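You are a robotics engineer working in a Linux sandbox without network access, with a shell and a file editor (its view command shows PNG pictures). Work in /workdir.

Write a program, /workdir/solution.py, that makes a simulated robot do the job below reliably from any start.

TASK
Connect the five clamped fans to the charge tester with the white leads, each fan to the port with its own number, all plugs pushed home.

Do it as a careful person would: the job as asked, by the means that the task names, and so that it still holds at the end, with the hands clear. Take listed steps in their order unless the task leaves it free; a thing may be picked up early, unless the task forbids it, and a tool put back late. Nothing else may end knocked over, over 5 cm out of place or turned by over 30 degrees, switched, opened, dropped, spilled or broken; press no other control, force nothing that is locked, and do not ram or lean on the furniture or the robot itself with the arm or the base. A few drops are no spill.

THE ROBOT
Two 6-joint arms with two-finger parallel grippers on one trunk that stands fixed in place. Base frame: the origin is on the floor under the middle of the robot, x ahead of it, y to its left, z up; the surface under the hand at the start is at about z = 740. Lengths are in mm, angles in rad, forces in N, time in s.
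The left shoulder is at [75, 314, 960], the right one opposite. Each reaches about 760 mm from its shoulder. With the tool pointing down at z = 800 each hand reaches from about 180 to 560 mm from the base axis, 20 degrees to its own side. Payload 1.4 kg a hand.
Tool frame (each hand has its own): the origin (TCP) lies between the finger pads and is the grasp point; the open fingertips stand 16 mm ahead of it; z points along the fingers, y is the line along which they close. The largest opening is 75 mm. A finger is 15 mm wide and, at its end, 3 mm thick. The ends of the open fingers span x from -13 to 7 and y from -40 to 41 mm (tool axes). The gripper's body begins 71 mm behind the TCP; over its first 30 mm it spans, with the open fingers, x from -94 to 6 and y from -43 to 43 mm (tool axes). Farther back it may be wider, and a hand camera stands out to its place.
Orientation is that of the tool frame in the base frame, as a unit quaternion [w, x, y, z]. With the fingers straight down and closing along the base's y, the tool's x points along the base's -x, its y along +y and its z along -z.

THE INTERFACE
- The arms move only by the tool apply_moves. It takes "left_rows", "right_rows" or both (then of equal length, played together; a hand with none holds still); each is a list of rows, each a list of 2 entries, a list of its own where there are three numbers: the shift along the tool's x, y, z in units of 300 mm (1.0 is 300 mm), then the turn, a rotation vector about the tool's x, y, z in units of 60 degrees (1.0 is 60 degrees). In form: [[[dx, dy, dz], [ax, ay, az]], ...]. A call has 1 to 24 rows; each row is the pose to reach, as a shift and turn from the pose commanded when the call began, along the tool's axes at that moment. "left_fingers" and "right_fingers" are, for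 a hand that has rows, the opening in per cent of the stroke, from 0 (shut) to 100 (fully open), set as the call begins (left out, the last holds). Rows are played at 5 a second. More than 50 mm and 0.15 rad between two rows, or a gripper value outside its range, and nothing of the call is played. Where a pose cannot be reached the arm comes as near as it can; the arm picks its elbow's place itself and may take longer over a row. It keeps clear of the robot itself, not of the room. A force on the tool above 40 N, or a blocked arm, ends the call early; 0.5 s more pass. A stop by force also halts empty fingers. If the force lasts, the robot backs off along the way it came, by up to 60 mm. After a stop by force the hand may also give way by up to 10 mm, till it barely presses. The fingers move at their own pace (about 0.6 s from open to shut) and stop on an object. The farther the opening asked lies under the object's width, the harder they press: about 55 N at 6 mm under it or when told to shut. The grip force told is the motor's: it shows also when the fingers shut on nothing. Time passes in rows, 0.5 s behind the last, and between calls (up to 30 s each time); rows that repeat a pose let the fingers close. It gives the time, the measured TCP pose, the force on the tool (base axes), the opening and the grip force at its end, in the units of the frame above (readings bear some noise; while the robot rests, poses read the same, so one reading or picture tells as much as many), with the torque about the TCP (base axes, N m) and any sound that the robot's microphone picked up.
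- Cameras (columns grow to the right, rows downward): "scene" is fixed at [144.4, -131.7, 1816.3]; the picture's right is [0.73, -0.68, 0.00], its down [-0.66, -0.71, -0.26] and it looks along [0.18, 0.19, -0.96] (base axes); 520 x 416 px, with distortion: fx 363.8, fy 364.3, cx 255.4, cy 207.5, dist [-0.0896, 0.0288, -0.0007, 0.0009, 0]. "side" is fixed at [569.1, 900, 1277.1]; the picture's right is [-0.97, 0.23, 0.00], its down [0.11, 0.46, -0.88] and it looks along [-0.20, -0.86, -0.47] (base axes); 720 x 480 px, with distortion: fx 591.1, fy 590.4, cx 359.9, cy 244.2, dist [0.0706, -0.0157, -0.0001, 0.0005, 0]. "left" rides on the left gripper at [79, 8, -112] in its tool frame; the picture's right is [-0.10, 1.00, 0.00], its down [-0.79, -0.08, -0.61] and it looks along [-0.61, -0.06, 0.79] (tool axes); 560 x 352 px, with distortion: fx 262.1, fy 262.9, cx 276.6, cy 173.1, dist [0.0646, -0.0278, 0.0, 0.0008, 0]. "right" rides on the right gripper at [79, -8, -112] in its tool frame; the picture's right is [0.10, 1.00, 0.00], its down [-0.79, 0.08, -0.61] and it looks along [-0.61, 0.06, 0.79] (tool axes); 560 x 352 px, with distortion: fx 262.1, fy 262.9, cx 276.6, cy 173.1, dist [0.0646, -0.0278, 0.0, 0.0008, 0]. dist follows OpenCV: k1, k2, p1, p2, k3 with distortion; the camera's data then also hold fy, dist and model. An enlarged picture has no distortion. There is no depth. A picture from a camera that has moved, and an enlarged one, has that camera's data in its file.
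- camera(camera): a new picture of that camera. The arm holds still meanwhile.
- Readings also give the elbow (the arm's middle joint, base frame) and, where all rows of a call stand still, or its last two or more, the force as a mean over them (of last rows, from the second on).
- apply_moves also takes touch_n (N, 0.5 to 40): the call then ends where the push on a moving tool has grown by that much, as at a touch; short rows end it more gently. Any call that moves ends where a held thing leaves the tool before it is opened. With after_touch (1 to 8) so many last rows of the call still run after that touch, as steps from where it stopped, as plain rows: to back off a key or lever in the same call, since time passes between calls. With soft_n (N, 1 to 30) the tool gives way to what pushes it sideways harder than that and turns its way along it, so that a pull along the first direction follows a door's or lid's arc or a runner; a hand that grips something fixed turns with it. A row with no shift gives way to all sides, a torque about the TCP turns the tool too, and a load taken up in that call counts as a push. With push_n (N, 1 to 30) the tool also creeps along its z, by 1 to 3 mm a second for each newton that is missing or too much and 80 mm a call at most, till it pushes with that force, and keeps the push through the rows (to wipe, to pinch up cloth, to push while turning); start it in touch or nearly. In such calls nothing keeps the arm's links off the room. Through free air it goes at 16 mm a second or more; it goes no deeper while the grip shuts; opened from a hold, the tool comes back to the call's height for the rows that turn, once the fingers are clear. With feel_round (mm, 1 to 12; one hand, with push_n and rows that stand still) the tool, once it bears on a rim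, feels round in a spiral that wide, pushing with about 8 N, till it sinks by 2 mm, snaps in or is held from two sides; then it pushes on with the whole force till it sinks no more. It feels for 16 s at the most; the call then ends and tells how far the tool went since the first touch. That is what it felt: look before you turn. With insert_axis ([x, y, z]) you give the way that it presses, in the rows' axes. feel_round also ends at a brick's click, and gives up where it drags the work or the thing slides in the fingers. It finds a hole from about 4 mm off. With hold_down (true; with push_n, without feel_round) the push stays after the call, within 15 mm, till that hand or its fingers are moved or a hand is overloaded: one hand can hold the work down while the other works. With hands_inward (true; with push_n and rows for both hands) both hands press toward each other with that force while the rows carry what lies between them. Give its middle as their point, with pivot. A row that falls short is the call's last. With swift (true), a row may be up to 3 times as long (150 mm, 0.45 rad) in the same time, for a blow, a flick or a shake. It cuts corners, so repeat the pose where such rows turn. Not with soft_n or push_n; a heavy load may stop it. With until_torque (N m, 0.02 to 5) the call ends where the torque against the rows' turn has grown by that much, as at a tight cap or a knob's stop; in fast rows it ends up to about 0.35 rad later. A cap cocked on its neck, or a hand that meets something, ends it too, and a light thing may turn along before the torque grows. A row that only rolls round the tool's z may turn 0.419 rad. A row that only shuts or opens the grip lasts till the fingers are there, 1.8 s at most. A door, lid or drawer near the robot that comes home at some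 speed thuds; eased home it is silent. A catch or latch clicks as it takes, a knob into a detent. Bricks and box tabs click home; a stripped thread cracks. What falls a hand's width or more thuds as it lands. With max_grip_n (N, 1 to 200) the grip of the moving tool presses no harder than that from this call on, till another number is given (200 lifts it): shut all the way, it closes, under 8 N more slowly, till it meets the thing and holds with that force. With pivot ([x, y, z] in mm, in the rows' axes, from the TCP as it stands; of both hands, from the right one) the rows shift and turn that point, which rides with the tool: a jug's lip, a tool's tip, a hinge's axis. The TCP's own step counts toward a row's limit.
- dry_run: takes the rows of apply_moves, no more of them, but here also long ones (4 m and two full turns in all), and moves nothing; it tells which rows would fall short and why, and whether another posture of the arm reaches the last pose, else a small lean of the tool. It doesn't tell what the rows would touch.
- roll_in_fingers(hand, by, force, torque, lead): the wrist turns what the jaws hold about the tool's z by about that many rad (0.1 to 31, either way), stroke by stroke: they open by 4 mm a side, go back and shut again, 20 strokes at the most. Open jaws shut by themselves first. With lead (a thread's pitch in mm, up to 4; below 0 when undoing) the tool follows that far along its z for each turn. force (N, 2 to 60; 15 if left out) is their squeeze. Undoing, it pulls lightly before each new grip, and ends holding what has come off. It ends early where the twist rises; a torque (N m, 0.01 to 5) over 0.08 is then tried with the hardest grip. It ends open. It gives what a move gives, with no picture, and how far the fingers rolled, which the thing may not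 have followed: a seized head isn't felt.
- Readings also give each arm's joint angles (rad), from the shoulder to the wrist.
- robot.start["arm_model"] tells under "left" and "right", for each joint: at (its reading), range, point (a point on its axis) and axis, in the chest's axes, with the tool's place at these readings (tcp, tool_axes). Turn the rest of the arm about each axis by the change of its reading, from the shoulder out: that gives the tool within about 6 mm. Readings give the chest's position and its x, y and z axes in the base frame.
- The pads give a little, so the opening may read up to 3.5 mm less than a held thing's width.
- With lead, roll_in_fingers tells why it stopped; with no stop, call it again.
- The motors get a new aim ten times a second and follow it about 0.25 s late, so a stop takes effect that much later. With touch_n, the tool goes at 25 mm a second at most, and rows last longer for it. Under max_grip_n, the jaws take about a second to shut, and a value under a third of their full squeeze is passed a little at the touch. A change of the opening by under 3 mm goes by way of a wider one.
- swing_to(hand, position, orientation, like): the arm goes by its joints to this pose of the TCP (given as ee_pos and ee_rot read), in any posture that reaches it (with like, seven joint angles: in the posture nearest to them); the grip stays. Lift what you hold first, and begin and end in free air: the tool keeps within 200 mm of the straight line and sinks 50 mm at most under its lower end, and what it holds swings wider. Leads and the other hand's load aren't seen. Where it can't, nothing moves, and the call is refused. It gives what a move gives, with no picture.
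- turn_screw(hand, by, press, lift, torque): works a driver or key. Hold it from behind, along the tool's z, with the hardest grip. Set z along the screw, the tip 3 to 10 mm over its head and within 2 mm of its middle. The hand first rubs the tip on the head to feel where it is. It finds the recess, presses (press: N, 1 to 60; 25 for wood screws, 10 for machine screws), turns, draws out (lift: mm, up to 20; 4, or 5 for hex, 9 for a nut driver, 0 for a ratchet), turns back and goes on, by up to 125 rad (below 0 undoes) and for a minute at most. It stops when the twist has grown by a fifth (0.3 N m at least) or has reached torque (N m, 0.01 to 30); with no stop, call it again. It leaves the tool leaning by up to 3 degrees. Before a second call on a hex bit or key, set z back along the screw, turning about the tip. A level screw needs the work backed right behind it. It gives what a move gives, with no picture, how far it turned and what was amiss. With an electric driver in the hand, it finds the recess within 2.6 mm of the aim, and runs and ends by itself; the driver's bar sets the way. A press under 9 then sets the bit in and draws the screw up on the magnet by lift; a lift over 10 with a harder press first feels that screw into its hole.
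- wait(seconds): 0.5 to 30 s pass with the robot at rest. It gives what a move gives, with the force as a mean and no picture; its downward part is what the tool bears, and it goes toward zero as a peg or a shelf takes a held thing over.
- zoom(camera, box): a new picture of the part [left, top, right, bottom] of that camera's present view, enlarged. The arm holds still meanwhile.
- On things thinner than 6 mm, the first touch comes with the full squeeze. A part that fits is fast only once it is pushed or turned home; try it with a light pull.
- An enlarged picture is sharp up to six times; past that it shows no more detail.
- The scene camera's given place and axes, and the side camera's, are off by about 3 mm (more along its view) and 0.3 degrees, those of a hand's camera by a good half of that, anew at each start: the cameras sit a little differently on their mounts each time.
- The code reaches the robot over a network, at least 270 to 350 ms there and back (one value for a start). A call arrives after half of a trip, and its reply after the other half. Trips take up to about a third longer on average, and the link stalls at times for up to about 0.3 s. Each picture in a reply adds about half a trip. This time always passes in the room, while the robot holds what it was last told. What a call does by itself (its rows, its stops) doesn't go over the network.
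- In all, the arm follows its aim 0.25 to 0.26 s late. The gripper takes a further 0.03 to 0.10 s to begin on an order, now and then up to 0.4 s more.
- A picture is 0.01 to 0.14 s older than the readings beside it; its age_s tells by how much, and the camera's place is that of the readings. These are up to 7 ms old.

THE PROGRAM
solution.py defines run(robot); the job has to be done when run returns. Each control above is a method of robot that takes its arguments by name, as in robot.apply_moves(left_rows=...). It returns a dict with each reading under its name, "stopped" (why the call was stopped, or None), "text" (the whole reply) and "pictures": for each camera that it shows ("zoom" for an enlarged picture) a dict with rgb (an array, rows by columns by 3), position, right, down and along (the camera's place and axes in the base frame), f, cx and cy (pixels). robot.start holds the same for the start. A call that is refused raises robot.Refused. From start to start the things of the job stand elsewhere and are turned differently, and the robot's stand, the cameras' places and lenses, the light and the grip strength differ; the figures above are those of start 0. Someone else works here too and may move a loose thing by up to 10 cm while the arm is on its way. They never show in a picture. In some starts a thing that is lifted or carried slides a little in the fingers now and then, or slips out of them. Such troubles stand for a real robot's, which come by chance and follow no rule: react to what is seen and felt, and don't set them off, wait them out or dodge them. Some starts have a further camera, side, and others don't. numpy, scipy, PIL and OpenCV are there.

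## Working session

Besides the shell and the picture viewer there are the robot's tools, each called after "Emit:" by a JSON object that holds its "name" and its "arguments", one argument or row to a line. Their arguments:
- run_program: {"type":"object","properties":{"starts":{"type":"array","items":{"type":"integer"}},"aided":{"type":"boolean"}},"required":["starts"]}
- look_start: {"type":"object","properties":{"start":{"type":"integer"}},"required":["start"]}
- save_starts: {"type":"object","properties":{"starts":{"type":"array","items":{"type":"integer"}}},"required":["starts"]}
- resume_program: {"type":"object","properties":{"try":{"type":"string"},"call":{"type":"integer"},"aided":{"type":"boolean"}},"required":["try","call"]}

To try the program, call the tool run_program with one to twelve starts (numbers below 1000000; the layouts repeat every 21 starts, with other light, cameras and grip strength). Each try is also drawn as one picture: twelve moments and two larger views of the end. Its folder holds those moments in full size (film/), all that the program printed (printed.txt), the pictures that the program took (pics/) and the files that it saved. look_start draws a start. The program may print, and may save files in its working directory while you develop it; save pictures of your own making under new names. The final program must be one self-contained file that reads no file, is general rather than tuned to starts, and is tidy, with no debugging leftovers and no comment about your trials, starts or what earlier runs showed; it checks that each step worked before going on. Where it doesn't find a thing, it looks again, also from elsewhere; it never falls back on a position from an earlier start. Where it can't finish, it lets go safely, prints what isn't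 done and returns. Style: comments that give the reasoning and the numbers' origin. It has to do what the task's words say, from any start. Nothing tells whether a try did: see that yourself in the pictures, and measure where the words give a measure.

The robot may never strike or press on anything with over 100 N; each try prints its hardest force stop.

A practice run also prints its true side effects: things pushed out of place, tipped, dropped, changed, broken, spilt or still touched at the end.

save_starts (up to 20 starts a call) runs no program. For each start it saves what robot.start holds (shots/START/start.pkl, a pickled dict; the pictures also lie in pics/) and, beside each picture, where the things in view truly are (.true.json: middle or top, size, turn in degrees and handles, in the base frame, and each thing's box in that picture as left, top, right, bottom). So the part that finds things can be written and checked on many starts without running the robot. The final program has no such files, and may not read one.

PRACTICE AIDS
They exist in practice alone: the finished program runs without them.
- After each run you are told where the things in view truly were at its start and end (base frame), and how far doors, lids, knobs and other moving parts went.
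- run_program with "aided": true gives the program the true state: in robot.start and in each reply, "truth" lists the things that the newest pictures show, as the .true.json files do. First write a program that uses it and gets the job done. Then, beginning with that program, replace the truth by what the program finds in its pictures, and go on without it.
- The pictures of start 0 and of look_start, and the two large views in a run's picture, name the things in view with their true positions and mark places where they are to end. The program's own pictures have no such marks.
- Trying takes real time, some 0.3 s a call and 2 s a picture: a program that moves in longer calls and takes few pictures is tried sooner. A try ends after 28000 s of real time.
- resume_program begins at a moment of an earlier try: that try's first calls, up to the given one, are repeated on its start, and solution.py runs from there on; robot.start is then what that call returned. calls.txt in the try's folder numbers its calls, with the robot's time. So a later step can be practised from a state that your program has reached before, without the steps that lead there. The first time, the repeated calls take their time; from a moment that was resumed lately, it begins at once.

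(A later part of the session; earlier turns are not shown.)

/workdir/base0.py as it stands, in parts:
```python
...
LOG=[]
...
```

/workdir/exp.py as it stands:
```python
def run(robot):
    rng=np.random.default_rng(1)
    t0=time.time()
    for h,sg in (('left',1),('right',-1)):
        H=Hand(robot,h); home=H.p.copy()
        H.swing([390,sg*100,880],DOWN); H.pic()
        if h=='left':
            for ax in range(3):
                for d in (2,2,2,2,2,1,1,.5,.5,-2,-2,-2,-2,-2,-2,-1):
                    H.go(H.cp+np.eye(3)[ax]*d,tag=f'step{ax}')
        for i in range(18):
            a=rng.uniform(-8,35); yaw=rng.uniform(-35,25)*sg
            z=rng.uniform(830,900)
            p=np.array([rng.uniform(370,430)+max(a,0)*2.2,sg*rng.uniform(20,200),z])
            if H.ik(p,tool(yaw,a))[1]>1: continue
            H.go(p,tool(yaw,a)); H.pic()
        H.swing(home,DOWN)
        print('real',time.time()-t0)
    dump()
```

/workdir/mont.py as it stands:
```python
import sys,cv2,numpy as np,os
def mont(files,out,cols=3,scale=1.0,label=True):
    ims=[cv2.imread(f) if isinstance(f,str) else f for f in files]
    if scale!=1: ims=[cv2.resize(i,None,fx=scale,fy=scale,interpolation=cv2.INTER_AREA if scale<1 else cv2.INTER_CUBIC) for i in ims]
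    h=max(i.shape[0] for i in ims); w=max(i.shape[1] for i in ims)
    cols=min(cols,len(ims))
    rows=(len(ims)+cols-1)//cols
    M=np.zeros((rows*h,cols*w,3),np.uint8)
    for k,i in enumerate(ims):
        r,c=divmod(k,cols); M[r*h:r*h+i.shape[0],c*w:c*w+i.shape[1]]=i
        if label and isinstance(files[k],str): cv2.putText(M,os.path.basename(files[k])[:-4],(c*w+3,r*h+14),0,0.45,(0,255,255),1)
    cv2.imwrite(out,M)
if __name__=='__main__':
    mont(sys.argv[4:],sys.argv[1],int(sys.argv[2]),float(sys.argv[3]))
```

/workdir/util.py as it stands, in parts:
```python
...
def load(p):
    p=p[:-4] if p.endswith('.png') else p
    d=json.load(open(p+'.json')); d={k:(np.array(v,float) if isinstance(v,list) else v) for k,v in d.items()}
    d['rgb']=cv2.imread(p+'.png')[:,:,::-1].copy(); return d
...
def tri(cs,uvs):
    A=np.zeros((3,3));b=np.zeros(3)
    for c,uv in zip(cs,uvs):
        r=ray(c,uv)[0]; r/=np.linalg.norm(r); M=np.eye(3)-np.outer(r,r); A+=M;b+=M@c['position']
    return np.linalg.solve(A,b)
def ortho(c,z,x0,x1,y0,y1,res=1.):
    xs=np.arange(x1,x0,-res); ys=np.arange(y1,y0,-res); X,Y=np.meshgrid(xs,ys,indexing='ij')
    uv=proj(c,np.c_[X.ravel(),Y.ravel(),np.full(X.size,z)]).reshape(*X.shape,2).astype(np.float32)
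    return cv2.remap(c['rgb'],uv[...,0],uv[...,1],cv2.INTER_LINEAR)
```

```bash
cd /workdir; ls runs runs/003*; head -75 runs/003*/printed.txt
```

```text
runs:
002_start0
003_start0
003_start1
003_start3

runs/003_start0:
calls.txt
film
film.png
log.pkl
pics
printed.txt
solution.py

runs/003_start1:
calls.txt
film
film.png
log.pkl
pics
printed.txt
solution.py

runs/003_start3:
calls.txt
film
film.png
log.pkl
pics
printed.txt
solution.py
==> runs/003_start0/printed.txt <==
swing 1.7 cmd [390. 100. 880.] err [-6.1 -0.6  2.4] dq(mrad) [ 10. -18.  19.  -1.  -5. -41.] F [-2.2  0.4 -0.7] w 74.9 
step0 3.3 cmd [392. 100. 880.] err [-4.6 -1.6  4. ] dq(mrad) [  8. -24.  20.  -5.  -5.  -9.] F [-2.5  0.7 -0.5] w 74.9 
step0 4.4 cmd [394. 100. 880.] err [-4.8 -2.2  3.5] dq(mrad) [  9. -24.  24. -10.  -5.  -7.] F [-3.2  1.7 -0.2] w 74.9 
step0 5.5 cmd [396. 100. 880.] err [-3.3 -2.7  3.1] dq(mrad) [  7. -23.  22. -13.  -5.  -5.] F [-2.   1.4  0.3] w 74.9 
step0 6.5 cmd [398. 100. 880.] err [-3.3 -3.2  4. ] dq(mrad) [ 10. -25.  23. -15.  -5.  -3.] F [-2.8  2.  -0.8] w 74.9 
step0 7.6 cmd [400. 100. 880.] err [-2.7 -2.9  4.2] dq(mrad) [  7. -24.  20. -13.  -5.  -0.] F [-2.5  2.7 -0.2] w 74.9 
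step0 8.6 cmd [401. 100. 880.] err [-3.6 -2.6  3.5] dq(mrad) [  8. -24.  23. -15.  -5.   1.] F [-3.1  2.  -1.4] w 74.9 
step0 9.7 cmd [402. 100. 880.] err [-3.  -3.5  3.5] dq(mrad) [  9. -22.  20. -14.  -5.   2.] F [-2.6  1.6 -1.4] w 74.9 
step0 10.8 cmd [402.5 100.  880. ] err [-3.  -3.4  3.6] dq(mrad) [  7. -23.  20. -13.  -5.   2.] F [-3.1  1.6 -0.9] w 74.9 
step0 11.8 cmd [403. 100. 880.] err [-3.5 -3.4  3.6] dq(mrad) [  8. -25.  21. -13.  -5.   3.] F [-3.8  1.  -0.7] w 74.9 
step0 12.9 cmd [401. 100. 880.] err [-1.  -3.3  3.6] dq(mrad) [  6. -17.   9.  -9.  -5.   1.] F [-0.3  1.4  1.2] w 74.9 
step0 13.9 cmd [399. 100. 880.] err [ 0.9 -3.6  3.7] dq(mrad) [  6. -10.  -2.  -4.  -5.  -1.] F [ 0.5 -0.1  1.2] w 74.9 
step0 15.0 cmd [397. 100. 880.] err [ 0.9 -3.   2.4] dq(mrad) [ 3. -2. -7. -1. -5. -4.] F [ 0.3 -0.9 -0.5] w 74.9 
step0 16.1 cmd [395. 100. 880.] err [ 1.4 -2.8  1.2] dq(mrad) [  3.   5. -14.   4.  -5.  -6.] F [ 1.8 -1.3  0.8] w 74.9 
step0 17.1 cmd [393. 100. 880.] err [ 0.4 -1.2 -0.9] dq(mrad) [  1.  11. -14.   8.  -5.  -8.] F [ 1.9 -0.8  0.3] w 74.9 
step0 18.2 cmd [391. 100. 880.] err [-1.2 -0.2 -3.4] dq(mrad) [ -0.  18. -14.  13.  -5.  -8.] F [ 2.5 -1.8  0.9] w 74.9 
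step0 19.3 cmd [390. 100. 880.] err [-1.5  0.6 -5.7] dq(mrad) [-1. 22. -9. 10. -5. -9.] F [ 2.6 -1.5 -0.1] w 74.9 
step1 20.3 cmd [390. 102. 880.] err [-1.7 -0.4 -6.4] dq(mrad) [  2.  24. -12.   9.  -5.  -5.] F [ 2.8 -1.4  0.2] w 74.9 
step1 21.4 cmd [390. 104. 880.] err [-2.4 -1.2 -7.3] dq(mrad) [  4.  26. -11.   9.  -5.  -3.] F [ 3.3 -1.5  0.5] w 74.9 
step1 22.5 cmd [390. 106. 880.] err [-2.9 -2.5 -6. ] dq(mrad) [ 6. 22. -9.  8. -5.  1.] F [ 2.8 -1.   0.4] w 74.9 
step1 23.5 cmd [390. 108. 880.] err [-3.  -2.2 -6.7] dq(mrad) [  8.  25. -10.   9.  -5.   5.] F [ 2.5 -1.   0. ] w 74.9 
step1 24.6 cmd [390. 110. 880.] err [-2.7 -2.5 -6.5] dq(mrad) [  6.  25. -10.  10.  -5.   8.] F [ 2.5 -1.9 -0.4] w 74.9 
step1 25.6 cmd [390. 111. 880.] err [-2.6 -3.4 -6.5] dq(mrad) [  8.  27. -13.  11.  -5.  10.] F [ 2.1 -2.9  0.6] w 74.9 
step1 26.7 cmd [390. 112. 880.] err [-2.6 -3.8 -6.3] dq(mrad) [  9.  26. -16.  12.  -4.  10.] F [ 2.  -2.1 -0.1] w 74.9 
step1 27.8 cmd [390.  112.5 880. ] err [-2.4 -3.8 -6.3] dq(mrad) [  8.  27. -18.  13.  -4.  10.] F [ 2.4 -1.5  0.1] w 74.9 
step1 28.8 cmd [390. 113. 880.] err [-2.2 -3.4 -6.8] dq(mrad) [  7.  28. -17.  11.  -4.   9.] F [ 1.8 -1.2  0.5] w 74.9 
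step1 29.9 cmd [390. 111. 880.] err [-2.3 -1.5 -6.7] dq(mrad) [ 3. 25. -9.  9. -4.  5.] F [ 1.6 -2.  -0.6] w 74.9 
step1 30.9 cmd [390. 109. 880.] err [-2.5  0.2 -6.7] dq(mrad) [ 1. 21. -3.  7. -4.  1.] F [ 2.1 -1.5 -0.1] w 74.9 
step1 32.0 cmd [390. 107. 880.] err [-2.7  1.3 -6.6] dq(mrad) [-2. 17.  0.  5. -4. -2.] F [ 0.2  0.2 -0.4] w 74.9 
step1 33.0 cmd [390. 105. 880.] err [-3.1  2.8 -6.6] dq(mrad) [-5. 14.  7.  2. -5. -6.] F [-0.6 -0.3 -1.2] w 74.9 
step1 34.1 cmd [390. 103. 880.] err [-3.2  4.4 -6.5] dq(mrad) [ -7.  10.  13.   2.  -5. -10.] F [-0.3  0.6 -1.7] w 74.9 
step1 35.2 cmd [390. 101. 880.] err [-3.1  4.  -5.7] dq(mrad) [ -6.   6.  16.  -0.  -5. -11.] F [-0.8  1.6 -0.8] w 74.9 
step1 36.2 cmd [390. 100. 880.] err [-3.   4.5 -5.4] dq(mrad) [ -8.   4.  17.  -2.  -5. -11.] F [-2.2  0.3 -1.1] w 74.9 
step2 37.3 cmd [390. 100. 882.] err [-3.1  4.3 -7.3] dq(mrad) [ -8.   6.  20.  -9.  -5. -11.] F [-0.1  1.1 -0.4] w 74.9 
step2 38.4 cmd [390. 100. 884.] err [-2.3  3.5 -8. ] dq(mrad) [ -6.   7.  21. -13.  -5.  -9.] F [-1.   1.1 -1.5] w 74.9 
step2 39.4 cmd [390. 100. 886.] err [-2.   3.6 -8.6] dq(mrad) [ -6.   9.  21. -15.  -4. -11.] F [-1.5  0.8 -0.9] w 74.9 
step2 40.5 cmd [390. 100. 888.] err [-1.8  3.3 -8.3] dq(mrad) [ -6.  11.  18. -11.  -4. -11.] F [-1.   0.4 -1.4] w 74.9 
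step2 41.6 cmd [390. 100. 890.] err [-1.8  3.5 -8.9] dq(mrad) [ -6.  12.  18. -11.  -4. -11.] F [-0.2  0.4  0.1] w 74.9 
step2 42.6 cmd [390. 100. 891.] err [-2.   3.4 -8.4] dq(mrad) [ -6.  13.  14. -10.  -4. -11.] F [-1.6  0.5 -0.8] w 74.9 
step2 43.7 cmd [390. 100. 892.] err [-2.   3.2 -8.5] dq(mrad) [-6. 13. 15. -8. -4. -9.] F [-0.8  1.  -1.3] w 74.9 
step2 44.8 cmd [390.  100.  892.5] err [-2.   3.2 -8.8] dq(mrad) [ -6.  14.  17. -10.  -4.  -9.] F [-1.1  0.  -1.7] w 74.9 
step2 45.8 cmd [390. 100. 893.] err [-2.   3.  -9.2] dq(mrad) [ -6.  14.  18. -12.  -4.  -9.] F [-0.2  0.3 -0.1] w 74.9 
step2 46.9 cmd [390. 100. 891.] err [-1.8  2.9 -7.1] dq(mrad) [-6. 13. 10. -5. -4. -9.] F [-0.5  0.2 -1.3] w 74.9 
step2 47.9 cmd [390. 100. 889.] err [-1.5  2.9 -5.4] dq(mrad) [-6. 10.  7. -1. -4. -9.] F [ 0.1  0.6 -0.1] w 74.9 
step2 49.0 cmd [390. 100. 887.] err [-1.4  2.8 -3.4] dq(mrad) [-6.  9.  1.  7. -4. -9.] F [ 0.   0.7 -0.3] w 74.9 
step2 50.1 cmd [390. 100. 885.] err [-0.9  2.2 -1.5] dq(mrad) [-6.  7. -5. 10. -4. -9.] F [ 1.5 -0.3  1.5] w 74.9 
step2 51.1 cmd [390. 100. 883.] err [0.  1.7 0.1] dq(mrad) [ -4.   6. -10.  12.  -4.  -9.] F [ 1.  -0.5  0.4] w 74.9 
step2 52.2 cmd [390. 100. 881.] err [-0.3  1.8  0.2] dq(mrad) [-4.  4. -6. 10. -4. -9.] F [ 0.7 -0.9 -0.3] w 74.9 
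step2 53.3 cmd [390. 100. 880.] err [-0.1  1.7  0. ] dq(mrad) [-4.  3. -6.  8. -4. -9.] F [ 0.8 -0.8  0.5] w 74.9 
go 55.0 cmd [457.74  76.13 840.09] err [-5.94  4.27  4.51] dq(mrad) [ -6. -20.  14.  17. -16. -21.] F [-2.2  2.2  0.4] w 74.9 
go 56.8 cmd [425.42  24.96 858.64] err [ 5.88 -0.56 10.26] dq(mrad) [ -1. -28.   8. -21.  13.  -6.] F [-3.5  1.3 -0.3] w 74.9 
go 59.2 cmd [470.99  74.58 853.08] err [-3.89 -1.78 -6.78] dq(mrad) [  1.  24. -20.  28. -13.  15.] F [ 2.8 -1.1 -0.1] w 74.9 
go 61.4 cmd [407.51  67.22 858.22] err [ 3.99  1.48 -9.52] dq(mrad) [ -5.  27.  -4. -16.  17.  26.] F [ 0.9  0.1 -0.6] w 74.9 
go 63.6 cmd [482.23 193.1  863.96] err [-3.03  4.   -8.36] dq(mrad) [ -0.  29. -20.  31.  24.  20.] F [ 2.6 -0.3 -0.7] w 74.9 
go 65.6 cmd [430.6  194.59 849.38] err [-3.4   1.61 -6.48] dq(mrad) [ -7.  26. -17.  27. -20. -33.] F [ 1.4 -0.3  0.1] w 74.9 
go 67.8 cmd [447.82 130.34 873.64] err [ 6.48 -0.94  5.56] dq(mrad) [ -1. -23.  18. -40.  17.  30.] F [-1.7  1.7  0.5] w 74.9 
go 69.8 cmd [466.74  31.22 867.  ] err [-1.34  1.18 10.  ] dq(mrad) [ -3. -15. -23.  44. -10. -16.] F [ 0.4 -1.4  1.1] w 74.9 
go 72.6 cmd [428.68 171.18 871.51] err [ 5.22 -3.48 -3.61] dq(mrad) [  2.  22. -17. -14. -11. -31.] F [ 1.1 -0.4 -0.3] w 74.9 
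go 74.6 cmd [409.47 167.53 882.71] err [ -0.27   2.47 -10.61] dq(mrad) [ -0.  19.  16. -21.  18.  28.] F [-0.1 -1.3 -1.3] w 74.9 
go 76.9 cmd [465.18  54.44 843.41] err [-3.48  0.86  4.19] dq(mrad) [ -5. -24.  23.  -9. -29. -35.] F [-1.5  1.  -0.9] w 74.9 
go 79.0 cmd [422.59 104.94 890.29] err [5.41 1.06 3.51] dq(mrad) [  2. -30.  25. -37.  27.  13.] F [-3.3  2.  -0.2] w 74.9 
go 81.8 cmd [421.52 170.4  875.2 ] err [-5.82 -4.7  -5.3 ] dq(mrad) [  9.  27. -21.  27.  -5.  43.] F [ 2.3 -1.1  0.9] w 74.9 
go 83.6 cmd [427.37 193.46 874.75] err [-2.37 -1.56 -7.15] dq(mrad) [  5.  24.  -8.   9. -11. -20.] F [ 3.4 -1.3  0. ] w 74.9 
go 85.7 cmd [395.36 126.11 892.63] err [2.34 0.29 3.37] dq(mrad) [ -2. -15.   6. -13.  -5. -29.] F [-2.8  1.1 -0.4] w 74.9 
go 87.5 cmd [419.61 179.39 894.34] err [3.29 4.81 1.16] dq(mrad) [ -5. -23.  26. -31.  22. -15.] F [-2.6  1.1 -0.2] w 74.9 
go 90.1 cmd [427.57 169.63 883.8 ] err [-7.27  3.17 -5.1 ] dq(mrad) [ -7.  19. -11.  41.  -6.  24.] F [ 1.7  0.4 -0.2] w 74.9 
go 92.7 cmd [392.51  77.01 841.52] err [4.99 5.09 0.18] dq(mrad) [ -6. -14.  16. -24.  19. -39.] F [-3.   2.7 -0.8] w 74.9 
swing 95.1 cmd [227.4 501.3 961.1] err [ 3.9  1.5 -0.7] dq(mrad) [  2.  13. -13.  -9.   2.  52.] F [0.7 0.6 0.3] w 74.9 
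real 46.08877229690552
swing 96.8 cmd [ 390. -100.  880.] err [-7.1  0.3  1.8] dq(mrad) [ 12. -18.  22.  -1.  -7. -41.] F [-3.6 -0.9 -0.5] w 74.9 
go 99.2 cmd [418.15 -67.25 857.74] err [ -6.95  -3.05 -10.24] dq(mrad) [ -5.  32. -18.  43. -12.  26.] F [ 2.   1.3 -0.2] w 74.9 
go 101.2 cmd [ 415.07 -150.55  874.32] err [  0.63   0.05 -11.12] dq(mrad) [  5.  19.  17. -33.  19.  29.] F [ 0.  -0.3  0.4] w 74.9 
go 103.2 cmd [ 452.18 -165.85  890.71] err [-2.48  1.85 -5.91] dq(mrad) [  3.  23. -15.  17. -15. -25.] F [2.4 0.7 0.2] w 74.9 
go 105.2 cmd [444.5  -63.78 843.74] err [5.5  0.08 1.86] dq(mrad) [ -1. -20.  24. -43.   7. -31.] F [-3.5 -0.3 -0.7] w 74.9 
go 107.5 cmd [ 422.49 -145.62  848.05] err [-1.49 -2.68 -8.65] dq(mrad) [  1.  30. -10.   7.  14.  16.] F [3.5 1.6 0.7] w 74.9 

==> runs/003_start1/printed.txt <==
swing 1.8 cmd [390. 100. 880.] err [-6.9 -0.2  2.5] dq(mrad) [ 10. -17.  19.   5.  -7. -41.] F [-3.   1.3 -0.7] w 75.0 
step0 3.3 cmd [392. 100. 880.] err [-4.5 -1.7  4.7] dq(mrad) [  7. -22.  17.  -2.  -7.  -9.] F [-2.1  1.1  0.2] w 75.0 
step0 4.4 cmd [394. 100. 880.] err [-4.9 -1.5  3.9] dq(mrad) [  8. -23.  22.  -4.  -7.  -6.] F [-2.7  1.8 -0.8] w 75.0 
step0 5.4 cmd [396. 100. 880.] err [-3.5 -2.9  4.2] dq(mrad) [  8. -23.  20.  -9.  -7.  -4.] F [-3.   2.  -0.1] w 75.0 
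step0 6.5 cmd [398. 100. 880.] err [-2.7 -2.9  4.7] dq(mrad) [  8. -21.  16.  -9.  -7.  -2.] F [-3.6  0.5  0.3] w 75.0 
step0 7.5 cmd [400. 100. 880.] err [-2.7 -3.   3.9] dq(mrad) [  9. -21.  18. -10.  -7.  -2.] F [-3.8  0.6 -0.6] w 75.0 
step0 8.6 cmd [401. 100. 880.] err [-3.  -3.6  4.7] dq(mrad) [  8. -23.  16.  -9.  -7.  -1.] F [-3.1  0.6 -1.5] w 75.0 
step0 9.6 cmd [402. 100. 880.] err [-3.4 -3.   5. ] dq(mrad) [  7. -24.  19.  -8.  -7.   0.] F [-3.1  0.7  0.6] w 75.0 
step0 10.7 cmd [402.5 100.  880. ] err [-3.  -3.2  4.1] dq(mrad) [  8. -21.  16.  -7.  -7.   1.] F [-2.7  1.4 -0.7] w 75.0 
step0 11.8 cmd [403. 100. 880.] err [-2.5 -4.   4.5] dq(mrad) [  8. -19.  12.  -8.  -7.   1.] F [-2.9  1.2  0.4] w 75.0 
step0 12.8 cmd [401. 100. 880.] err [-0.3 -4.1  4.6] dq(mrad) [  6. -12.  -1.  -2.  -7.  -1.] F [-1.6 -0.1 -0.1] w 75.0 
step0 13.9 cmd [399. 100. 880.] err [ 0.7 -3.6  3.7] dq(mrad) [ 4. -4. -9.  2. -7. -3.] F [ 0.5 -1.1 -0.2] w 75.0 
step0 14.9 cmd [397. 100. 880.] err [ 0.1 -2.4  1.7] dq(mrad) [  4.   3. -11.   6.  -7.  -3.] F [ 1.2 -0.4  0.8] w 75.0 
step0 16.0 cmd [395. 100. 880.] err [-1.2 -1.3 -0.7] dq(mrad) [  2.  11. -10.  11.  -7.  -5.] F [ 1.3 -0.5 -0.1] w 75.0 
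step0 17.0 cmd [393. 100. 880.] err [ 0.  -1.2 -1.8] dq(mrad) [  1.  18. -20.  14.  -7.  -7.] F [ 2.7 -1.8  0.4] w 75.0 
step0 18.1 cmd [391. 100. 880.] err [-1.6  0.5 -5.7] dq(mrad) [ -1.  25. -12.  12.  -7. -10.] F [ 2.2 -1.  -0.2] w 75.0 
step0 19.1 cmd [390. 100. 880.] err [-1.   0.6 -6.6] dq(mrad) [ -1.  27. -12.  10.  -7. -11.] F [ 3.1 -0.9  1.4] w 75.0 
step1 20.2 cmd [390. 102. 880.] err [-1.2 -1.  -7.2] dq(mrad) [  2.  31. -18.  11.  -7.  -7.] F [ 2.  -1.5  0.7] w 75.0 
step1 21.2 cmd [390. 104. 880.] err [-2.  -1.7 -7.7] dq(mrad) [  5.  30. -15.  10.  -7.  -2.] F [ 2.3 -2.1  0.3] w 75.0 
step1 22.3 cmd [390. 106. 880.] err [-2.3 -2.8 -7.2] dq(mrad) [  7.  29. -16.  10.  -7.  -0.] F [ 2.8 -2.2  0.8] w 75.0 
step1 23.4 cmd [390. 108. 880.] err [-3.1 -3.2 -7.1] dq(mrad) [  8.  28. -11.   9.  -7.   4.] F [ 2.2 -1.1 -0.1] w 75.0 
step1 24.5 cmd [390. 110. 880.] err [-2.7 -3.5 -7.2] dq(mrad) [  8.  30. -14.  10.  -7.   6.] F [ 2.  -2.3  0.4] w 75.0 
step1 25.6 cmd [390. 111. 880.] err [-2.6 -3.1 -7.5] dq(mrad) [  7.  30. -13.  10.  -7.   7.] F [ 2.1 -1.3  0.2] w 75.0 
step1 26.6 cmd [390. 112. 880.] err [-2.1 -3.4 -7.5] dq(mrad) [  7.  32. -16.  11.  -7.   6.] F [ 1.6 -1.1 -0.7] w 75.0 
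step1 27.7 cmd [390.  112.5 880. ] err [-2.7 -3.4 -7.5] dq(mrad) [  9.  29. -12.  10.  -7.   7.] F [ 2.4 -1.6 -0.6] w 75.0 
step1 28.7 cmd [390. 113. 880.] err [-2.6 -3.2 -7.2] dq(mrad) [  8.  30. -14.  10.  -7.   6.] F [ 1.9 -1.1 -0.7] w 75.0 
step1 29.8 cmd [390. 111. 880.] err [-2.8 -1.2 -7.1] dq(mrad) [ 3. 24. -8.  8. -7.  3.] F [ 2.6 -1.8 -1.2] w 75.0 
step1 30.9 cmd [390. 109. 880.] err [-3.2  0.1 -7.1] dq(mrad) [ 1. 21.  0.  6. -7. -1.] F [ 1.2 -0.6 -0.5] w 75.0 
step1 31.9 cmd [390. 107. 880.] err [-3.7  1.2 -7.2] dq(mrad) [-0. 17.  6.  3. -7. -5.] F [-0.3 -0.4 -1. ] w 75.0 
step1 32.9 cmd [390. 105. 880.] err [-3.9  2.9 -7.2] dq(mrad) [-4. 13. 10.  1. -7. -9.] F [ 0.5  0.3 -1.1] w 75.0 
step1 34.0 cmd [390. 103. 880.] err [-4.2  3.9 -7.2] dq(mrad) [ -5.  10.  16.  -1.  -7. -11.] F [-0.8  0.3 -0.2] w 75.0 
step1 35.0 cmd [390. 101. 880.] err [-3.1  4.  -5.8] dq(mrad) [ -7.   6.  16.  -2.  -7. -13.] F [-1.1  0.7 -0.5] w 75.0 
step1 36.1 cmd [390. 100. 880.] err [-2.1  2.8 -4.6] dq(mrad) [ -6.   4.  14.  -3.  -7. -11.] F [-1.6  0.9 -1.4] w 75.0 
step2 37.1 cmd [390. 100. 882.] err [-2.   2.6 -6.2] dq(mrad) [ -6.   6.  17. -10.  -7. -11.] F [-0.9  0.9 -0.7] w 75.0 
step2 38.2 cmd [390. 100. 884.] err [-1.6  2.3 -6.4] dq(mrad) [ -6.   7.  15. -11.  -7. -11.] F [-1.5  1.4 -0.1] w 75.0 
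step2 39.3 cmd [390. 100. 886.] err [-1.7  2.1 -6.5] dq(mrad) [ -4.   9.  14. -11.  -7. -11.] F [-0.5  0.3 -0.4] w 75.0 
step2 40.5 cmd [390. 100. 888.] err [-2.7  2.5 -8.1] dq(mrad) [ -4.  10.  20. -11.  -7. -11.] F [-1.   0.8 -0.8] w 75.0 
step2 41.6 cmd [390. 100. 890.] err [-3.2  3.  -9.2] dq(mrad) [ -4.  12.  22. -12.  -7. -11.] F [-0.6  0.7 -0.1] w 75.0 
step2 42.6 cmd [390. 100. 891.] err [-2.7  2.6 -9. ] dq(mrad) [ -4.  12.  19. -11.  -7. -11.] F [-0.9  0.9 -0.7] w 75.0 
step2 43.7 cmd [390. 100. 892.] err [-2.   2.2 -8.1] dq(mrad) [ -4.  13.  15. -10.  -7. -11.] F [-0.3  0.6 -0.8] w 75.0 
step2 44.7 cmd [390.  100.  892.5] err [-2.1  2.2 -8.4] dq(mrad) [ -4.  13.  15. -11.  -7. -11.] F [ 0.   0.5 -0.4] w 75.0 
step2 45.8 cmd [390. 100. 893.] err [-1.9  2.2 -7.7] dq(mrad) [-4. 14. 13. -8. -7. -9.] F [-0.3  0.2 -0.8] w 75.0 
step2 46.9 cmd [390. 100. 891.] err [-1.8  2.  -5.6] dq(mrad) [-4. 12.  7. -1. -7. -9.] F [-0.9 -0.1 -1.2] w 75.0 
step2 47.9 cmd [390. 100. 889.] err [-1.5  1.9 -3.7] dq(mrad) [-4. 11.  1.  5. -7. -9.] F [ 0.5  0.5 -1. ] w 75.0 
step2 49.0 cmd [390. 100. 887.] err [-1.3  1.3 -1.7] dq(mrad) [-4.  9. -4.  8. -7. -9.] F [2.4 0.1 0.6] w 75.0 
step2 50.0 cmd [390. 100. 885.] err [ 0.1  0.8 -0.3] dq(mrad) [ -4.   8. -10.  10.  -7.  -9.] F [ 0.4 -0.9  1.3] w 75.0 
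step2 51.1 cmd [390. 100. 883.] err [0.  0.4 1. ] dq(mrad) [ -2.   6. -11.  12.  -7.  -9.] F [ 1.9 -0.2  0.9] w 75.0 
step2 52.2 cmd [390. 100. 881.] err [-0.3  0.6  1. ] dq(mrad) [ -2.   5. -10.  12.  -7.  -9.] F [ 1.7 -0.4 -0.1] w 75.0 
step2 53.4 cmd [390. 100. 880.] err [0.7 0.  1.5] dq(mrad) [ -2.   4. -11.   9.  -7.  -9.] F [ 0.9 -0.2  0.1] w 75.0 
go 55.1 cmd [457.74  76.13 840.09] err [-5.94  3.17  4.11] dq(mrad) [ -5. -16.  11.  18. -22. -32.] F [-2.9  1.5  0.1] w 75.0 
go 56.9 cmd [425.42  24.96 858.64] err [ 3.68 -1.26  5.96] dq(mrad) [  3. -29.  27. -35.  14.  -3.] F [-3.8  1.1  0. ] w 75.0 
go 59.1 cmd [470.99  74.58 853.08] err [ -8.79  -0.48 -11.48] dq(mrad) [  4.  24.  -3.  27. -12.  31.] F [ 2.5 -1.7 -0.8] w 75.0 
go 61.3 cmd [407.51  67.22 858.22] err [  1.99   2.48 -11.22] dq(mrad) [ -2.  23.   8. -22.  19.  29.] F [ 1.   0.1 -2.1] w 75.0 
go 63.4 cmd [482.23 193.1  863.96] err [-3.53  4.7  -9.16] dq(mrad) [ -2.  29. -16.  28.  19.  16.] F [ 3.4 -0.4  0.2] w 75.0 
go 65.3 cmd [430.6  194.59 849.38] err [-4.    1.61 -8.08] dq(mrad) [ -7.  26.  -7.  17. -20. -30.] F [ 2.3  0.2 -1.3] w 75.0 
go 67.5 cmd [447.82 130.34 873.64] err [7.38 0.56 6.26] dq(mrad) [ -5. -21.  13. -37.  14.  24.] F [-2.   0.6  0. ] w 75.0 
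go 69.5 cmd [466.74  31.22 867.  ] err [-2.84  1.48 10.5 ] dq(mrad) [ -2. -17. -18.  45. -12. -14.] F [ 0.3 -0.8  2.8] w 75.0 
go 72.3 cmd [428.68 171.18 871.51] err [ 3.82 -4.88 -6.21] dq(mrad) [  5.  24.  -7. -22. -13. -23.] F [ 2.2 -0.4  0.2] w 75.0 
go 74.2 cmd [409.47 167.53 882.71] err [ -2.27   1.57 -13.21] dq(mrad) [  1.  26.  17. -19.  17.  31.] F [-0.3 -0.2 -1.6] w 75.0 
go 76.5 cmd [465.18  54.44 843.41] err [ 0.22 -2.44  7.09] dq(mrad) [ -3. -24.  14. -17. -26. -35.] F [-2.6  0.7 -0.2] w 75.0 
go 78.7 cmd [422.59 104.94 890.29] err [ 6.91 -0.04  3.71] dq(mrad) [  3. -21.  12. -32.  29.  14.] F [-3.6  1.5  0.5] w 75.0 
go 81.5 cmd [421.52 170.4  875.2 ] err [-4.82 -2.3  -7.5 ] dq(mrad) [  3.  32. -15.  22.  -7.  38.] F [ 2.3 -1.2 -0.8] w 75.0 
go 83.2 cmd [427.37 193.46 874.75] err [-2.07  0.04 -8.15] dq(mrad) [  1.  25.  -5.   5.  -9. -27.] F [ 2.8 -1.  -0.2] w 75.0 
go 85.2 cmd [395.36 126.11 892.63] err [ 2.84 -1.71  3.47] dq(mrad) [  4. -20.  15. -26.  -3. -33.] F [-3.1  1.  -0.7] w 75.0 
go 87.0 cmd [419.61 179.39 894.34] err [2.99 5.11 1.06] dq(mrad) [ -6. -29.  35. -37.  18.  -9.] F [-3.1  1.4  0.3] w 75.0 
go 89.5 cmd [427.57 169.63 883.8 ] err [-7.27  2.77 -6.3 ] dq(mrad) [ -5.  20. -10.  39.  -6.  22.] F [ 1.9 -0.6  0.4] w 75.0 
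go 92.2 cmd [392.51  77.01 841.52] err [3.29 3.49 1.18] dq(mrad) [ -1. -21.  25. -30.  17. -30.] F [-2.2  1.7  0. ] w 75.0 
swing 94.7 cmd [204.4 523.  986.1] err [ 3.4  2.2 -0.2] dq(mrad) [  0.   9. -11. -10.   0.  45.] F [1.4 1.1 0.5] w 75.0 
real 45.59628105163574
swing 96.3 cmd [ 390. -100.  880.] err [-7.   0.9  0.7] dq(mrad) [ 13. -13.  21.  -0.  -5. -42.] F [-2.5 -0.6 -0.6] w 75.0 
go 98.7 cmd [418.15 -67.25 857.74] err [-5.85 -4.35 -9.64] dq(mrad) [ -8.  30. -15.  38. -10.  24.] F [ 2.1  0.9 -1. ] w 75.0 
go 100.6 cmd [ 415.07 -150.55  874.32] err [ -0.77  -1.45 -12.62] dq(mrad) [  1.  21.  21. -32.  17.  28.] F [-0.2 -1.1 -1.1] w 75.0 
go 102.6 cmd [ 452.18 -165.85  890.71] err [-4.78  2.55 -5.11] dq(mrad) [  7.  16.  -4.  16. -14. -29.] F [ 2.7  1.2 -0.1] w 75.0 
go 104.7 cmd [444.5  -63.78 843.74] err [ 5.3  -0.12  3.76] dq(mrad) [ -2. -25.  30. -44.   3. -33.] F [-2.6 -1.3 -1. ] w 75.0 
go 106.8 cmd [ 422.49 -145.62  848.05] err [-3.29 -0.48 -6.55] dq(mrad) [ 1. 23. -7. 12. 10. 41.] F [ 1.5  1.2 -0.2] w 75.0 

==> runs/003_start3/printed.txt <==
swing 1.8 cmd [390. 100. 880.] err [-7.5  0.   3.1] dq(mrad) [ 10. -18.  18.   7.  -7. -39.] F [-2.9  1.3 -0.8] w 75.0 
step0 3.5 cmd [392. 100. 880.] err [-5.1 -0.5  4.9] dq(mrad) [  5. -24.  20.   3.  -7.  -7.] F [-3.2  1.  -1.5] w 75.0 
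step0 4.7 cmd [394. 100. 880.] err [-4.6 -1.   4.4] dq(mrad) [  5. -24.  19.  -2.  -7.  -5.] F [-3.   1.8  0.3] w 75.0 
step0 5.9 cmd [396. 100. 880.] err [-3.4 -1.   4.1] dq(mrad) [  4. -23.  21.  -7.  -7.  -3.] F [-3.6  2.3 -0.5] w 75.0 
step0 7.0 cmd [398. 100. 880.] err [-2.5 -2.4  5.1] dq(mrad) [  4. -25.  17. -10.  -7.  -1.] F [-2.   0.8  0. ] w 75.0 
step0 8.1 cmd [400. 100. 880.] err [-1.9 -2.6  4.3] dq(mrad) [  4. -22.  18. -12.  -7.   2.] F [-3.1  1.6  0.1] w 75.0 
step0 9.2 cmd [401. 100. 880.] err [-2.6 -2.7  5.1] dq(mrad) [  6. -24.  17. -10.  -7.   3.] F [-1.8  1.2 -0.2] w 75.0 
step0 10.4 cmd [402. 100. 880.] err [-3.2 -2.7  4.6] dq(mrad) [  7. -24.  21. -12.  -7.   4.] F [-3.2  1.3  0. ] w 75.0 
step0 11.5 cmd [402.5 100.  880. ] err [-2.8 -3.1  4.9] dq(mrad) [  5. -24.  19.  -9.  -7.   4.] F [-2.3  1.5 -1.1] w 75.0 
step0 12.7 cmd [403. 100. 880.] err [-2.7 -3.3  4.6] dq(mrad) [  6. -23.  18. -10.  -7.   5.] F [-3.1  0.2 -0.2] w 75.0 
step0 13.9 cmd [401. 100. 880.] err [-0.3 -3.1  4.8] dq(mrad) [  4. -15.   3.  -3.  -7.   3.] F [-1.1  0.5  0. ] w 75.0 
step0 15.0 cmd [399. 100. 880.] err [ 1.7 -3.3  4.9] dq(mrad) [ 1. -8. -9. -0. -7.  0.] F [ 0.2 -1.2 -0.3] w 75.0 
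step0 16.1 cmd [397. 100. 880.] err [ 1.  -2.1  2.6] dq(mrad) [  1.  -0. -12.   5.  -7.  -2.] F [ 0.7 -0.8  0.2] w 75.0 
step0 17.3 cmd [395. 100. 880.] err [ 0.  -1.6  0.2] dq(mrad) [  1.   7. -11.   8.  -7.  -4.] F [ 1.8 -0.9  1. ] w 75.0 
step0 18.5 cmd [393. 100. 880.] err [-1.  -0.3 -2.8] dq(mrad) [-1. 14. -9.  9. -7. -6.] F [ 2.  -0.3  0.3] w 75.0 
step0 19.6 cmd [391. 100. 880.] err [-1.3  0.6 -5.4] dq(mrad) [-1. 21. -9. 10. -7. -7.] F [ 2.  -1.4 -0.3] w 75.0 
step0 20.7 cmd [390. 100. 880.] err [-0.8  0.3 -6.2] dq(mrad) [ -2.  23. -12.   9.  -7.  -8.] F [ 1.6 -0.6  0.3] w 75.0 
step1 21.8 cmd [390. 102. 880.] err [-1.3 -0.3 -7.6] dq(mrad) [ -0.  27. -11.   8.  -7.  -4.] F [ 2.8 -0.9 -1. ] w 75.0 
step1 22.9 cmd [390. 104. 880.] err [-1.9 -0.8 -8. ] dq(mrad) [ -0.  30. -10.   8.  -7.  -0.] F [ 2.7 -1.3 -0.3] w 75.0 
step1 24.0 cmd [390. 106. 880.] err [-2.3 -2.3 -8.3] dq(mrad) [  4.  29. -12.   9.  -7.   3.] F [ 2.4 -2.1 -0.3] w 75.0 
step1 25.1 cmd [390. 108. 880.] err [-2.5 -2.5 -8.1] dq(mrad) [  5.  30. -11.   8.  -7.   7.] F [ 3.5 -1.9 -0.6] w 75.0 
step1 26.2 cmd [390. 110. 880.] err [-2.  -2.9 -7.9] dq(mrad) [  5.  30. -14.   9.  -7.  10.] F [ 3.  -2.8 -0.6] w 75.0 
step1 27.3 cmd [390. 111. 880.] err [-2.4 -3.  -7.4] dq(mrad) [  7.  29. -12.   8.  -7.  10.] F [ 3.5 -1.4 -0.1] w 75.0 
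step1 28.4 cmd [390. 112. 880.] err [-1.6 -2.3 -7. ] dq(mrad) [  3.  28. -15.   9.  -7.   9.] F [ 2.4 -1.8  0.2] w 75.0 
step1 29.6 cmd [390.  112.5 880. ] err [-2.  -2.  -7.3] dq(mrad) [  3.  27. -11.   8.  -7.   8.] F [ 2.2 -1.8 -0.5] w 75.0 
step1 30.6 cmd [390. 113. 880.] err [-1.9 -2.4 -7.3] dq(mrad) [  4.  28. -12.   8.  -7.   9.] F [ 2.9 -1.4 -0.1] w 75.0 
step1 31.8 cmd [390. 111. 880.] err [-1.9 -0.8 -7.4] dq(mrad) [ 1. 25. -6.  6. -7.  5.] F [ 3.3 -1.8  0.4] w 75.0 
step1 32.8 cmd [390. 109. 880.] err [-2.5  0.5 -7.4] dq(mrad) [-2. 21. -0.  4. -7.  1.] F [ 2.5 -1.1 -0.6] w 75.0 
step1 34.0 cmd [390. 107. 880.] err [-3.   1.9 -7.4] dq(mrad) [-4. 17.  6.  2. -7. -4.] F [ 1.4 -0.9 -0.8] w 75.0 
step1 35.1 cmd [390. 105. 880.] err [-3.2  3.5 -7.4] dq(mrad) [-6. 14. 12. -1. -7. -6.] F [ 0.1  0.2 -1.1] w 75.0 
step1 36.3 cmd [390. 103. 880.] err [-4.1  3.8 -7.2] dq(mrad) [-7. 10. 18. -3. -7. -9.] F [ 0.3  0.4 -0.7] w 75.0 
step1 37.4 cmd [390. 101. 880.] err [-3.4  3.9 -6.1] dq(mrad) [-7.  6. 18. -6. -7. -9.] F [-0.9  0.6 -0.1] w 75.0 
step1 38.5 cmd [390. 100. 880.] err [-2.7  3.6 -5.4] dq(mrad) [-6.  4. 16. -7. -7. -9.] F [-1.5  1.7 -0.7] w 75.0 
step2 39.8 cmd [390. 100. 882.] err [-2.1  2.8 -6.5] dq(mrad) [ -6.   6.  20. -12.  -7.  -8.] F [-0.2  0.5 -0.6] w 75.0 
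step2 41.1 cmd [390. 100. 884.] err [-1.4  2.2 -6.2] dq(mrad) [ -6.   7.  17. -12.  -7.  -8.] F [-1.3  0.1 -1.1] w 75.0 
step2 42.2 cmd [390. 100. 886.] err [-2.1  2.7 -7.5] dq(mrad) [ -6.   9.  18. -12.  -7.  -8.] F [-0.3  1.8 -0.4] w 75.0 
step2 43.3 cmd [390. 100. 888.] err [-2.   2.7 -7.8] dq(mrad) [ -6.  10.  17. -12.  -7.  -8.] F [-1.   0.9 -1. ] w 75.0 
step2 44.4 cmd [390. 100. 890.] err [-1.8  2.4 -7.8] dq(mrad) [ -6.  11.  16. -11.  -7.  -8.] F [-0.5  0.2 -0.5] w 75.0 
step2 45.5 cmd [390. 100. 891.] err [-1.9  2.5 -8.5] dq(mrad) [ -6.  12.  18. -15.  -7.  -8.] F [ 0.  -0.2  0. ] w 75.0 
step2 46.6 cmd [390. 100. 892.] err [-2.8  2.8 -9.1] dq(mrad) [ -6.  12.  20. -12.  -7.  -8.] F [-0.5  0.9 -0.8] w 75.0 
step2 47.7 cmd [390.  100.  892.5] err [-2.2  2.4 -8.6] dq(mrad) [ -4.  13.  18. -11.  -7.  -8.] F [ 0.   1.  -0.1] w 75.0 
step2 48.8 cmd [390. 100. 893.] err [-2.4  2.3 -8.3] dq(mrad) [ -4.  13.  17. -11.  -7.  -8.] F [-0.5  0.7 -0.9] w 75.0 
step2 50.0 cmd [390. 100. 891.] err [-2.3  2.1 -6.2] dq(mrad) [-4. 12. 10. -4. -7. -8.] F [ 0.   0.8 -0.7] w 75.0 
step2 51.1 cmd [390. 100. 889.] err [-1.9  1.9 -4.3] dq(mrad) [-4. 10.  5.  1. -7. -8.] F [ 1.   0.1 -0.4] w 75.0 
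step2 52.2 cmd [390. 100. 887.] err [-1.6  1.9 -2.6] dq(mrad) [-4.  9. -1.  9. -7. -6.] F [ 1.  -0.4 -0.9] w 75.0 
step2 53.3 cmd [390. 100. 885.] err [-0.8  1.3 -0.7] dq(mrad) [-4.  7. -6. 11. -5. -6.] F [ 0.8 -0.8  0.8] w 75.0 
step2 54.5 cmd [390. 100. 883.] err [0.6 0.6 0.4] dq(mrad) [-4.  6. -9.  9. -5. -6.] F [ 1.7 -0.1  0.3] w 75.0 
step2 55.6 cmd [390. 100. 881.] err [0.7 0.3 1.5] dq(mrad) [ -4.   4. -10.   9.  -5.  -6.] F [ 1.6 -1.3  0.5] w 75.0 
step2 56.8 cmd [390. 100. 880.] err [1.2 0.2 2.2] dq(mrad) [ -4.   3. -13.  10.  -5.  -6.] F [ 1.8 -1.   1. ] w 75.0 
go 58.7 cmd [457.74  76.13 840.09] err [-6.94  3.47  5.41] dq(mrad) [ -6. -21.  17.  18. -24. -28.] F [-2.   1.6  0.3] w 75.0 
go 60.6 cmd [425.42  24.96 858.64] err [ 4.38 -2.86  8.46] dq(mrad) [  3. -29.  16. -30.   9.   1.] F [-3.   1.9 -0.9] w 75.0 
go 62.9 cmd [470.99  74.58 853.08] err [ -8.39   0.22 -10.98] dq(mrad) [  4.  27. -12.  37.  -8.  30.] F [ 3.  -1.7  0.1] w 75.0 
go 65.4 cmd [407.51  67.22 858.22] err [  0.29   2.78 -11.72] dq(mrad) [-3. 28.  2. -9. 12. 14.] F [ 1.6 -1.2  0. ] w 75.0 
go 67.7 cmd [482.23 193.1  863.96] err [-3.93  4.1  -9.76] dq(mrad) [ -0.  29. -13.  26.  18.  13.] F [ 2.3  0.7 -0.8] w 75.0 
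go 69.8 cmd [430.6  194.59 849.38] err [-4.7   1.51 -7.08] dq(mrad) [ -5.  24. -10.  24. -19. -31.] F [ 2.1 -0.4 -0.1] w 75.0 
go 72.2 cmd [447.82 130.34 873.64] err [ 6.78 -1.04  6.16] dq(mrad) [ -3. -23.  17. -40.  12.  25.] F [-1.7  1.2 -0.4] w 75.0 
go 74.2 cmd [466.74  31.22 867.  ] err [-3.84 -0.72  9.9 ] dq(mrad) [  2. -19. -15.  39. -12. -11.] F [-0.4 -1.2  0.8] w 75.0 
go 77.1 cmd [428.68 171.18 871.51] err [ 4.12 -4.78 -5.61] dq(mrad) [  5.  25. -12. -18.  -9. -24.] F [ 2.5 -1.2  0.4] w 75.0 
go 79.2 cmd [409.47 167.53 882.71] err [ -1.97   1.07 -11.81] dq(mrad) [  0.  26.  11. -13.  15.  30.] F [-0.6  0.2 -1.1] w 75.0 
go 81.6 cmd [465.18  54.44 843.41] err [-0.68 -2.64  5.69] dq(mrad) [ -1. -26.  22. -25. -22. -33.] F [-2.3  1.  -0.4] w 75.0 
go 84.0 cmd [422.59 104.94 890.29] err [2.61 1.76 4.61] dq(mrad) [ -1. -30.  24. -26.  15.   9.] F [-3.6  0.2 -0.2] w 75.0 
go 86.9 cmd [421.52 170.4  875.2 ] err [-4.82 -2.5  -7.6 ] dq(mrad) [  3.  34. -20.  25.  -5.  37.] F [ 2.6 -2.  -0.9] w 75.0 
go 88.8 cmd [427.37 193.46 874.75] err [-1.37 -0.16 -7.65] dq(mrad) [ -0.  29. -13.  10.  -9. -25.] F [ 2.1 -1.5  0.6] w 75.0 
go 90.9 cmd [395.36 126.11 892.63] err [ 2.54 -0.01  3.47] dq(mrad) [ -1. -24.  18. -26.  -2. -38.] F [-2.3 -0.6  0.1] w 75.0 
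go 93.0 cmd [419.61 179.39 894.34] err [4.09 5.51 2.06] dq(mrad) [ -8. -25.  26. -34.  17. -13.] F [-2.5  1.7 -0.5] w 75.0 
go 95.8 cmd [427.57 169.63 883.8 ] err [-6.77  2.47 -6.7 ] dq(mrad) [ -6.  26. -13.  39.  -4.  22.] F [ 2.3 -0.3 -0.2] w 75.0 
go 98.6 cmd [392.51  77.01 841.52] err [3.89 3.89 2.78] dq(mrad) [ -4. -23.  20. -25.  19. -30.] F [-2.2  2.   0.5] w 75.0 
swing 101.2 cmd [ 232.6  500.6 1002.8] err [ 4.3  2.1 -0.3] dq(mrad) [  3.  15. -14.  -9.   5.  47.] F [2.3 1.4 1.5] w 75.0 
real 47.52641749382019
swing 103.0 cmd [ 390. -100.  880.] err [-8.7  0.   1.7] dq(mrad) [ 12. -11.  16.  13.  -5. -37.] F [-2.7 -0.9 -0.5] w 75.0 
go 105.4 cmd [418.15 -67.25 857.74] err [ -7.85  -4.25 -10.24] dq(mrad) [ -5.  27.  -9.  36. -10.  24.] F [ 2.2  1.5 -0.4] w 75.0 
go 107.5 cmd [ 415.07 -150.55  874.32] err [  0.03  -0.55 -12.32] dq(mrad) [  3.  19.  20. -36.  17.  26.] F [ 0.1 -0.3 -0.6] w 75.0 
go 109.6 cmd [ 452.18 -165.85  890.71] err [-3.68  1.75 -7.21] dq(mrad) [  4.  24. -10.  19. -11. -28.] F [ 2.7  1.  -0.9] w 75.0 
go 111.7 cmd [444.5  -63.78 843.74] err [6.   1.68 2.46] dq(mrad) [  1. -17.  18. -41.   7. -26.] F [-2.8 -1.  -0.3] w 75.0 
go 114.1 cmd [ 422.49 -145.62  848.05] err [-3.59 -0.78 -7.45] dq(mrad) [  4.  30. -13.  17.  14.  39.] F [ 2.3  1.4 -0.1] w 75.0 
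```

```bash
cd /workdir
python3 -c "
from util import *
from mont import mont
a=load('runs/002_start0/pics/001_zoom');b=load('runs/002_start0/pics/002_zoom')
im=ortho(a,775.5,396+54,396-56,17-200,17+200,0.2)[:,:,::-1].copy()
for k in range(0,2000,50): cv2.line(im,(k,0),(k,8 if k%250 else 20),(0,255,255))
for k in range(20,550,50): cv2.line(im,(0,k),(8 if k!=270 else 20,k),(0,255,255))
im2=ortho(b,800,396+396,396+146,17-200,17+200,0.2)[:,:,::-1].copy()
for k in range(30,1250,50): cv2.line(im2,(0,k),(8,k),(0,255,255))
cv2.imwrite('v/a.png',np.vstack([im2,im]))
c=load('runs/002_start0/pics/003_zoom');s=2160/2039
np.set_printoptions(precision=1,suppress=True)
for n,u,v in [('knob1',(788,88),(1743,280)),('knob5',(1037,318),(1748,28)),('fan1hub',(874,53),(1580,246)),('fan5hub',(1073,231),(1621,46)),('plate near left',(748,139),(1836,378)),('fan1 end top',(770,150),(1848,253))]:
    print(n,tri([b,c],[np.array(u)*s-[720,0],np.array(v)*s-[1440,0]]))
"
```

```text
Traceback (most recent call last):
  File "<string>", line 5, in <module>
    im=ortho(a,775.5,396+54,396-56,17-200,17+200,0.2)[:,:,::-1].copy()
       ~~~~~^^^^^^^^^^^^^^^^^^^^^^^^^^^^^^^^^^^^^^^^^
  File "/workdir/util.py", line 24, in ortho
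    uv=proj(c,np.c_[X.ravel(),Y.ravel(),np.full(X.size,z)]).reshape(*X.shape,2).astype(np.float32)
       ~~~~^^^^^^^^^^^^^^^^^^^^^^^^^^^^^^^^^^^^^^^^^^^^^^^^
  File "/workdir/util.py", line 11, in proj
    return cv2.projectPoints(X,np.zeros(3),np.zeros(3),K,D)[0].reshape(-1,2)
           ^^^^^^^^^^^^^^^^^^^^^^^^^^^^^^^^^^^^^^^^^^^^^^^^^^^^^^^^^^^
AttributeError: 'NoneType' object has no attribute 'reshape'
```

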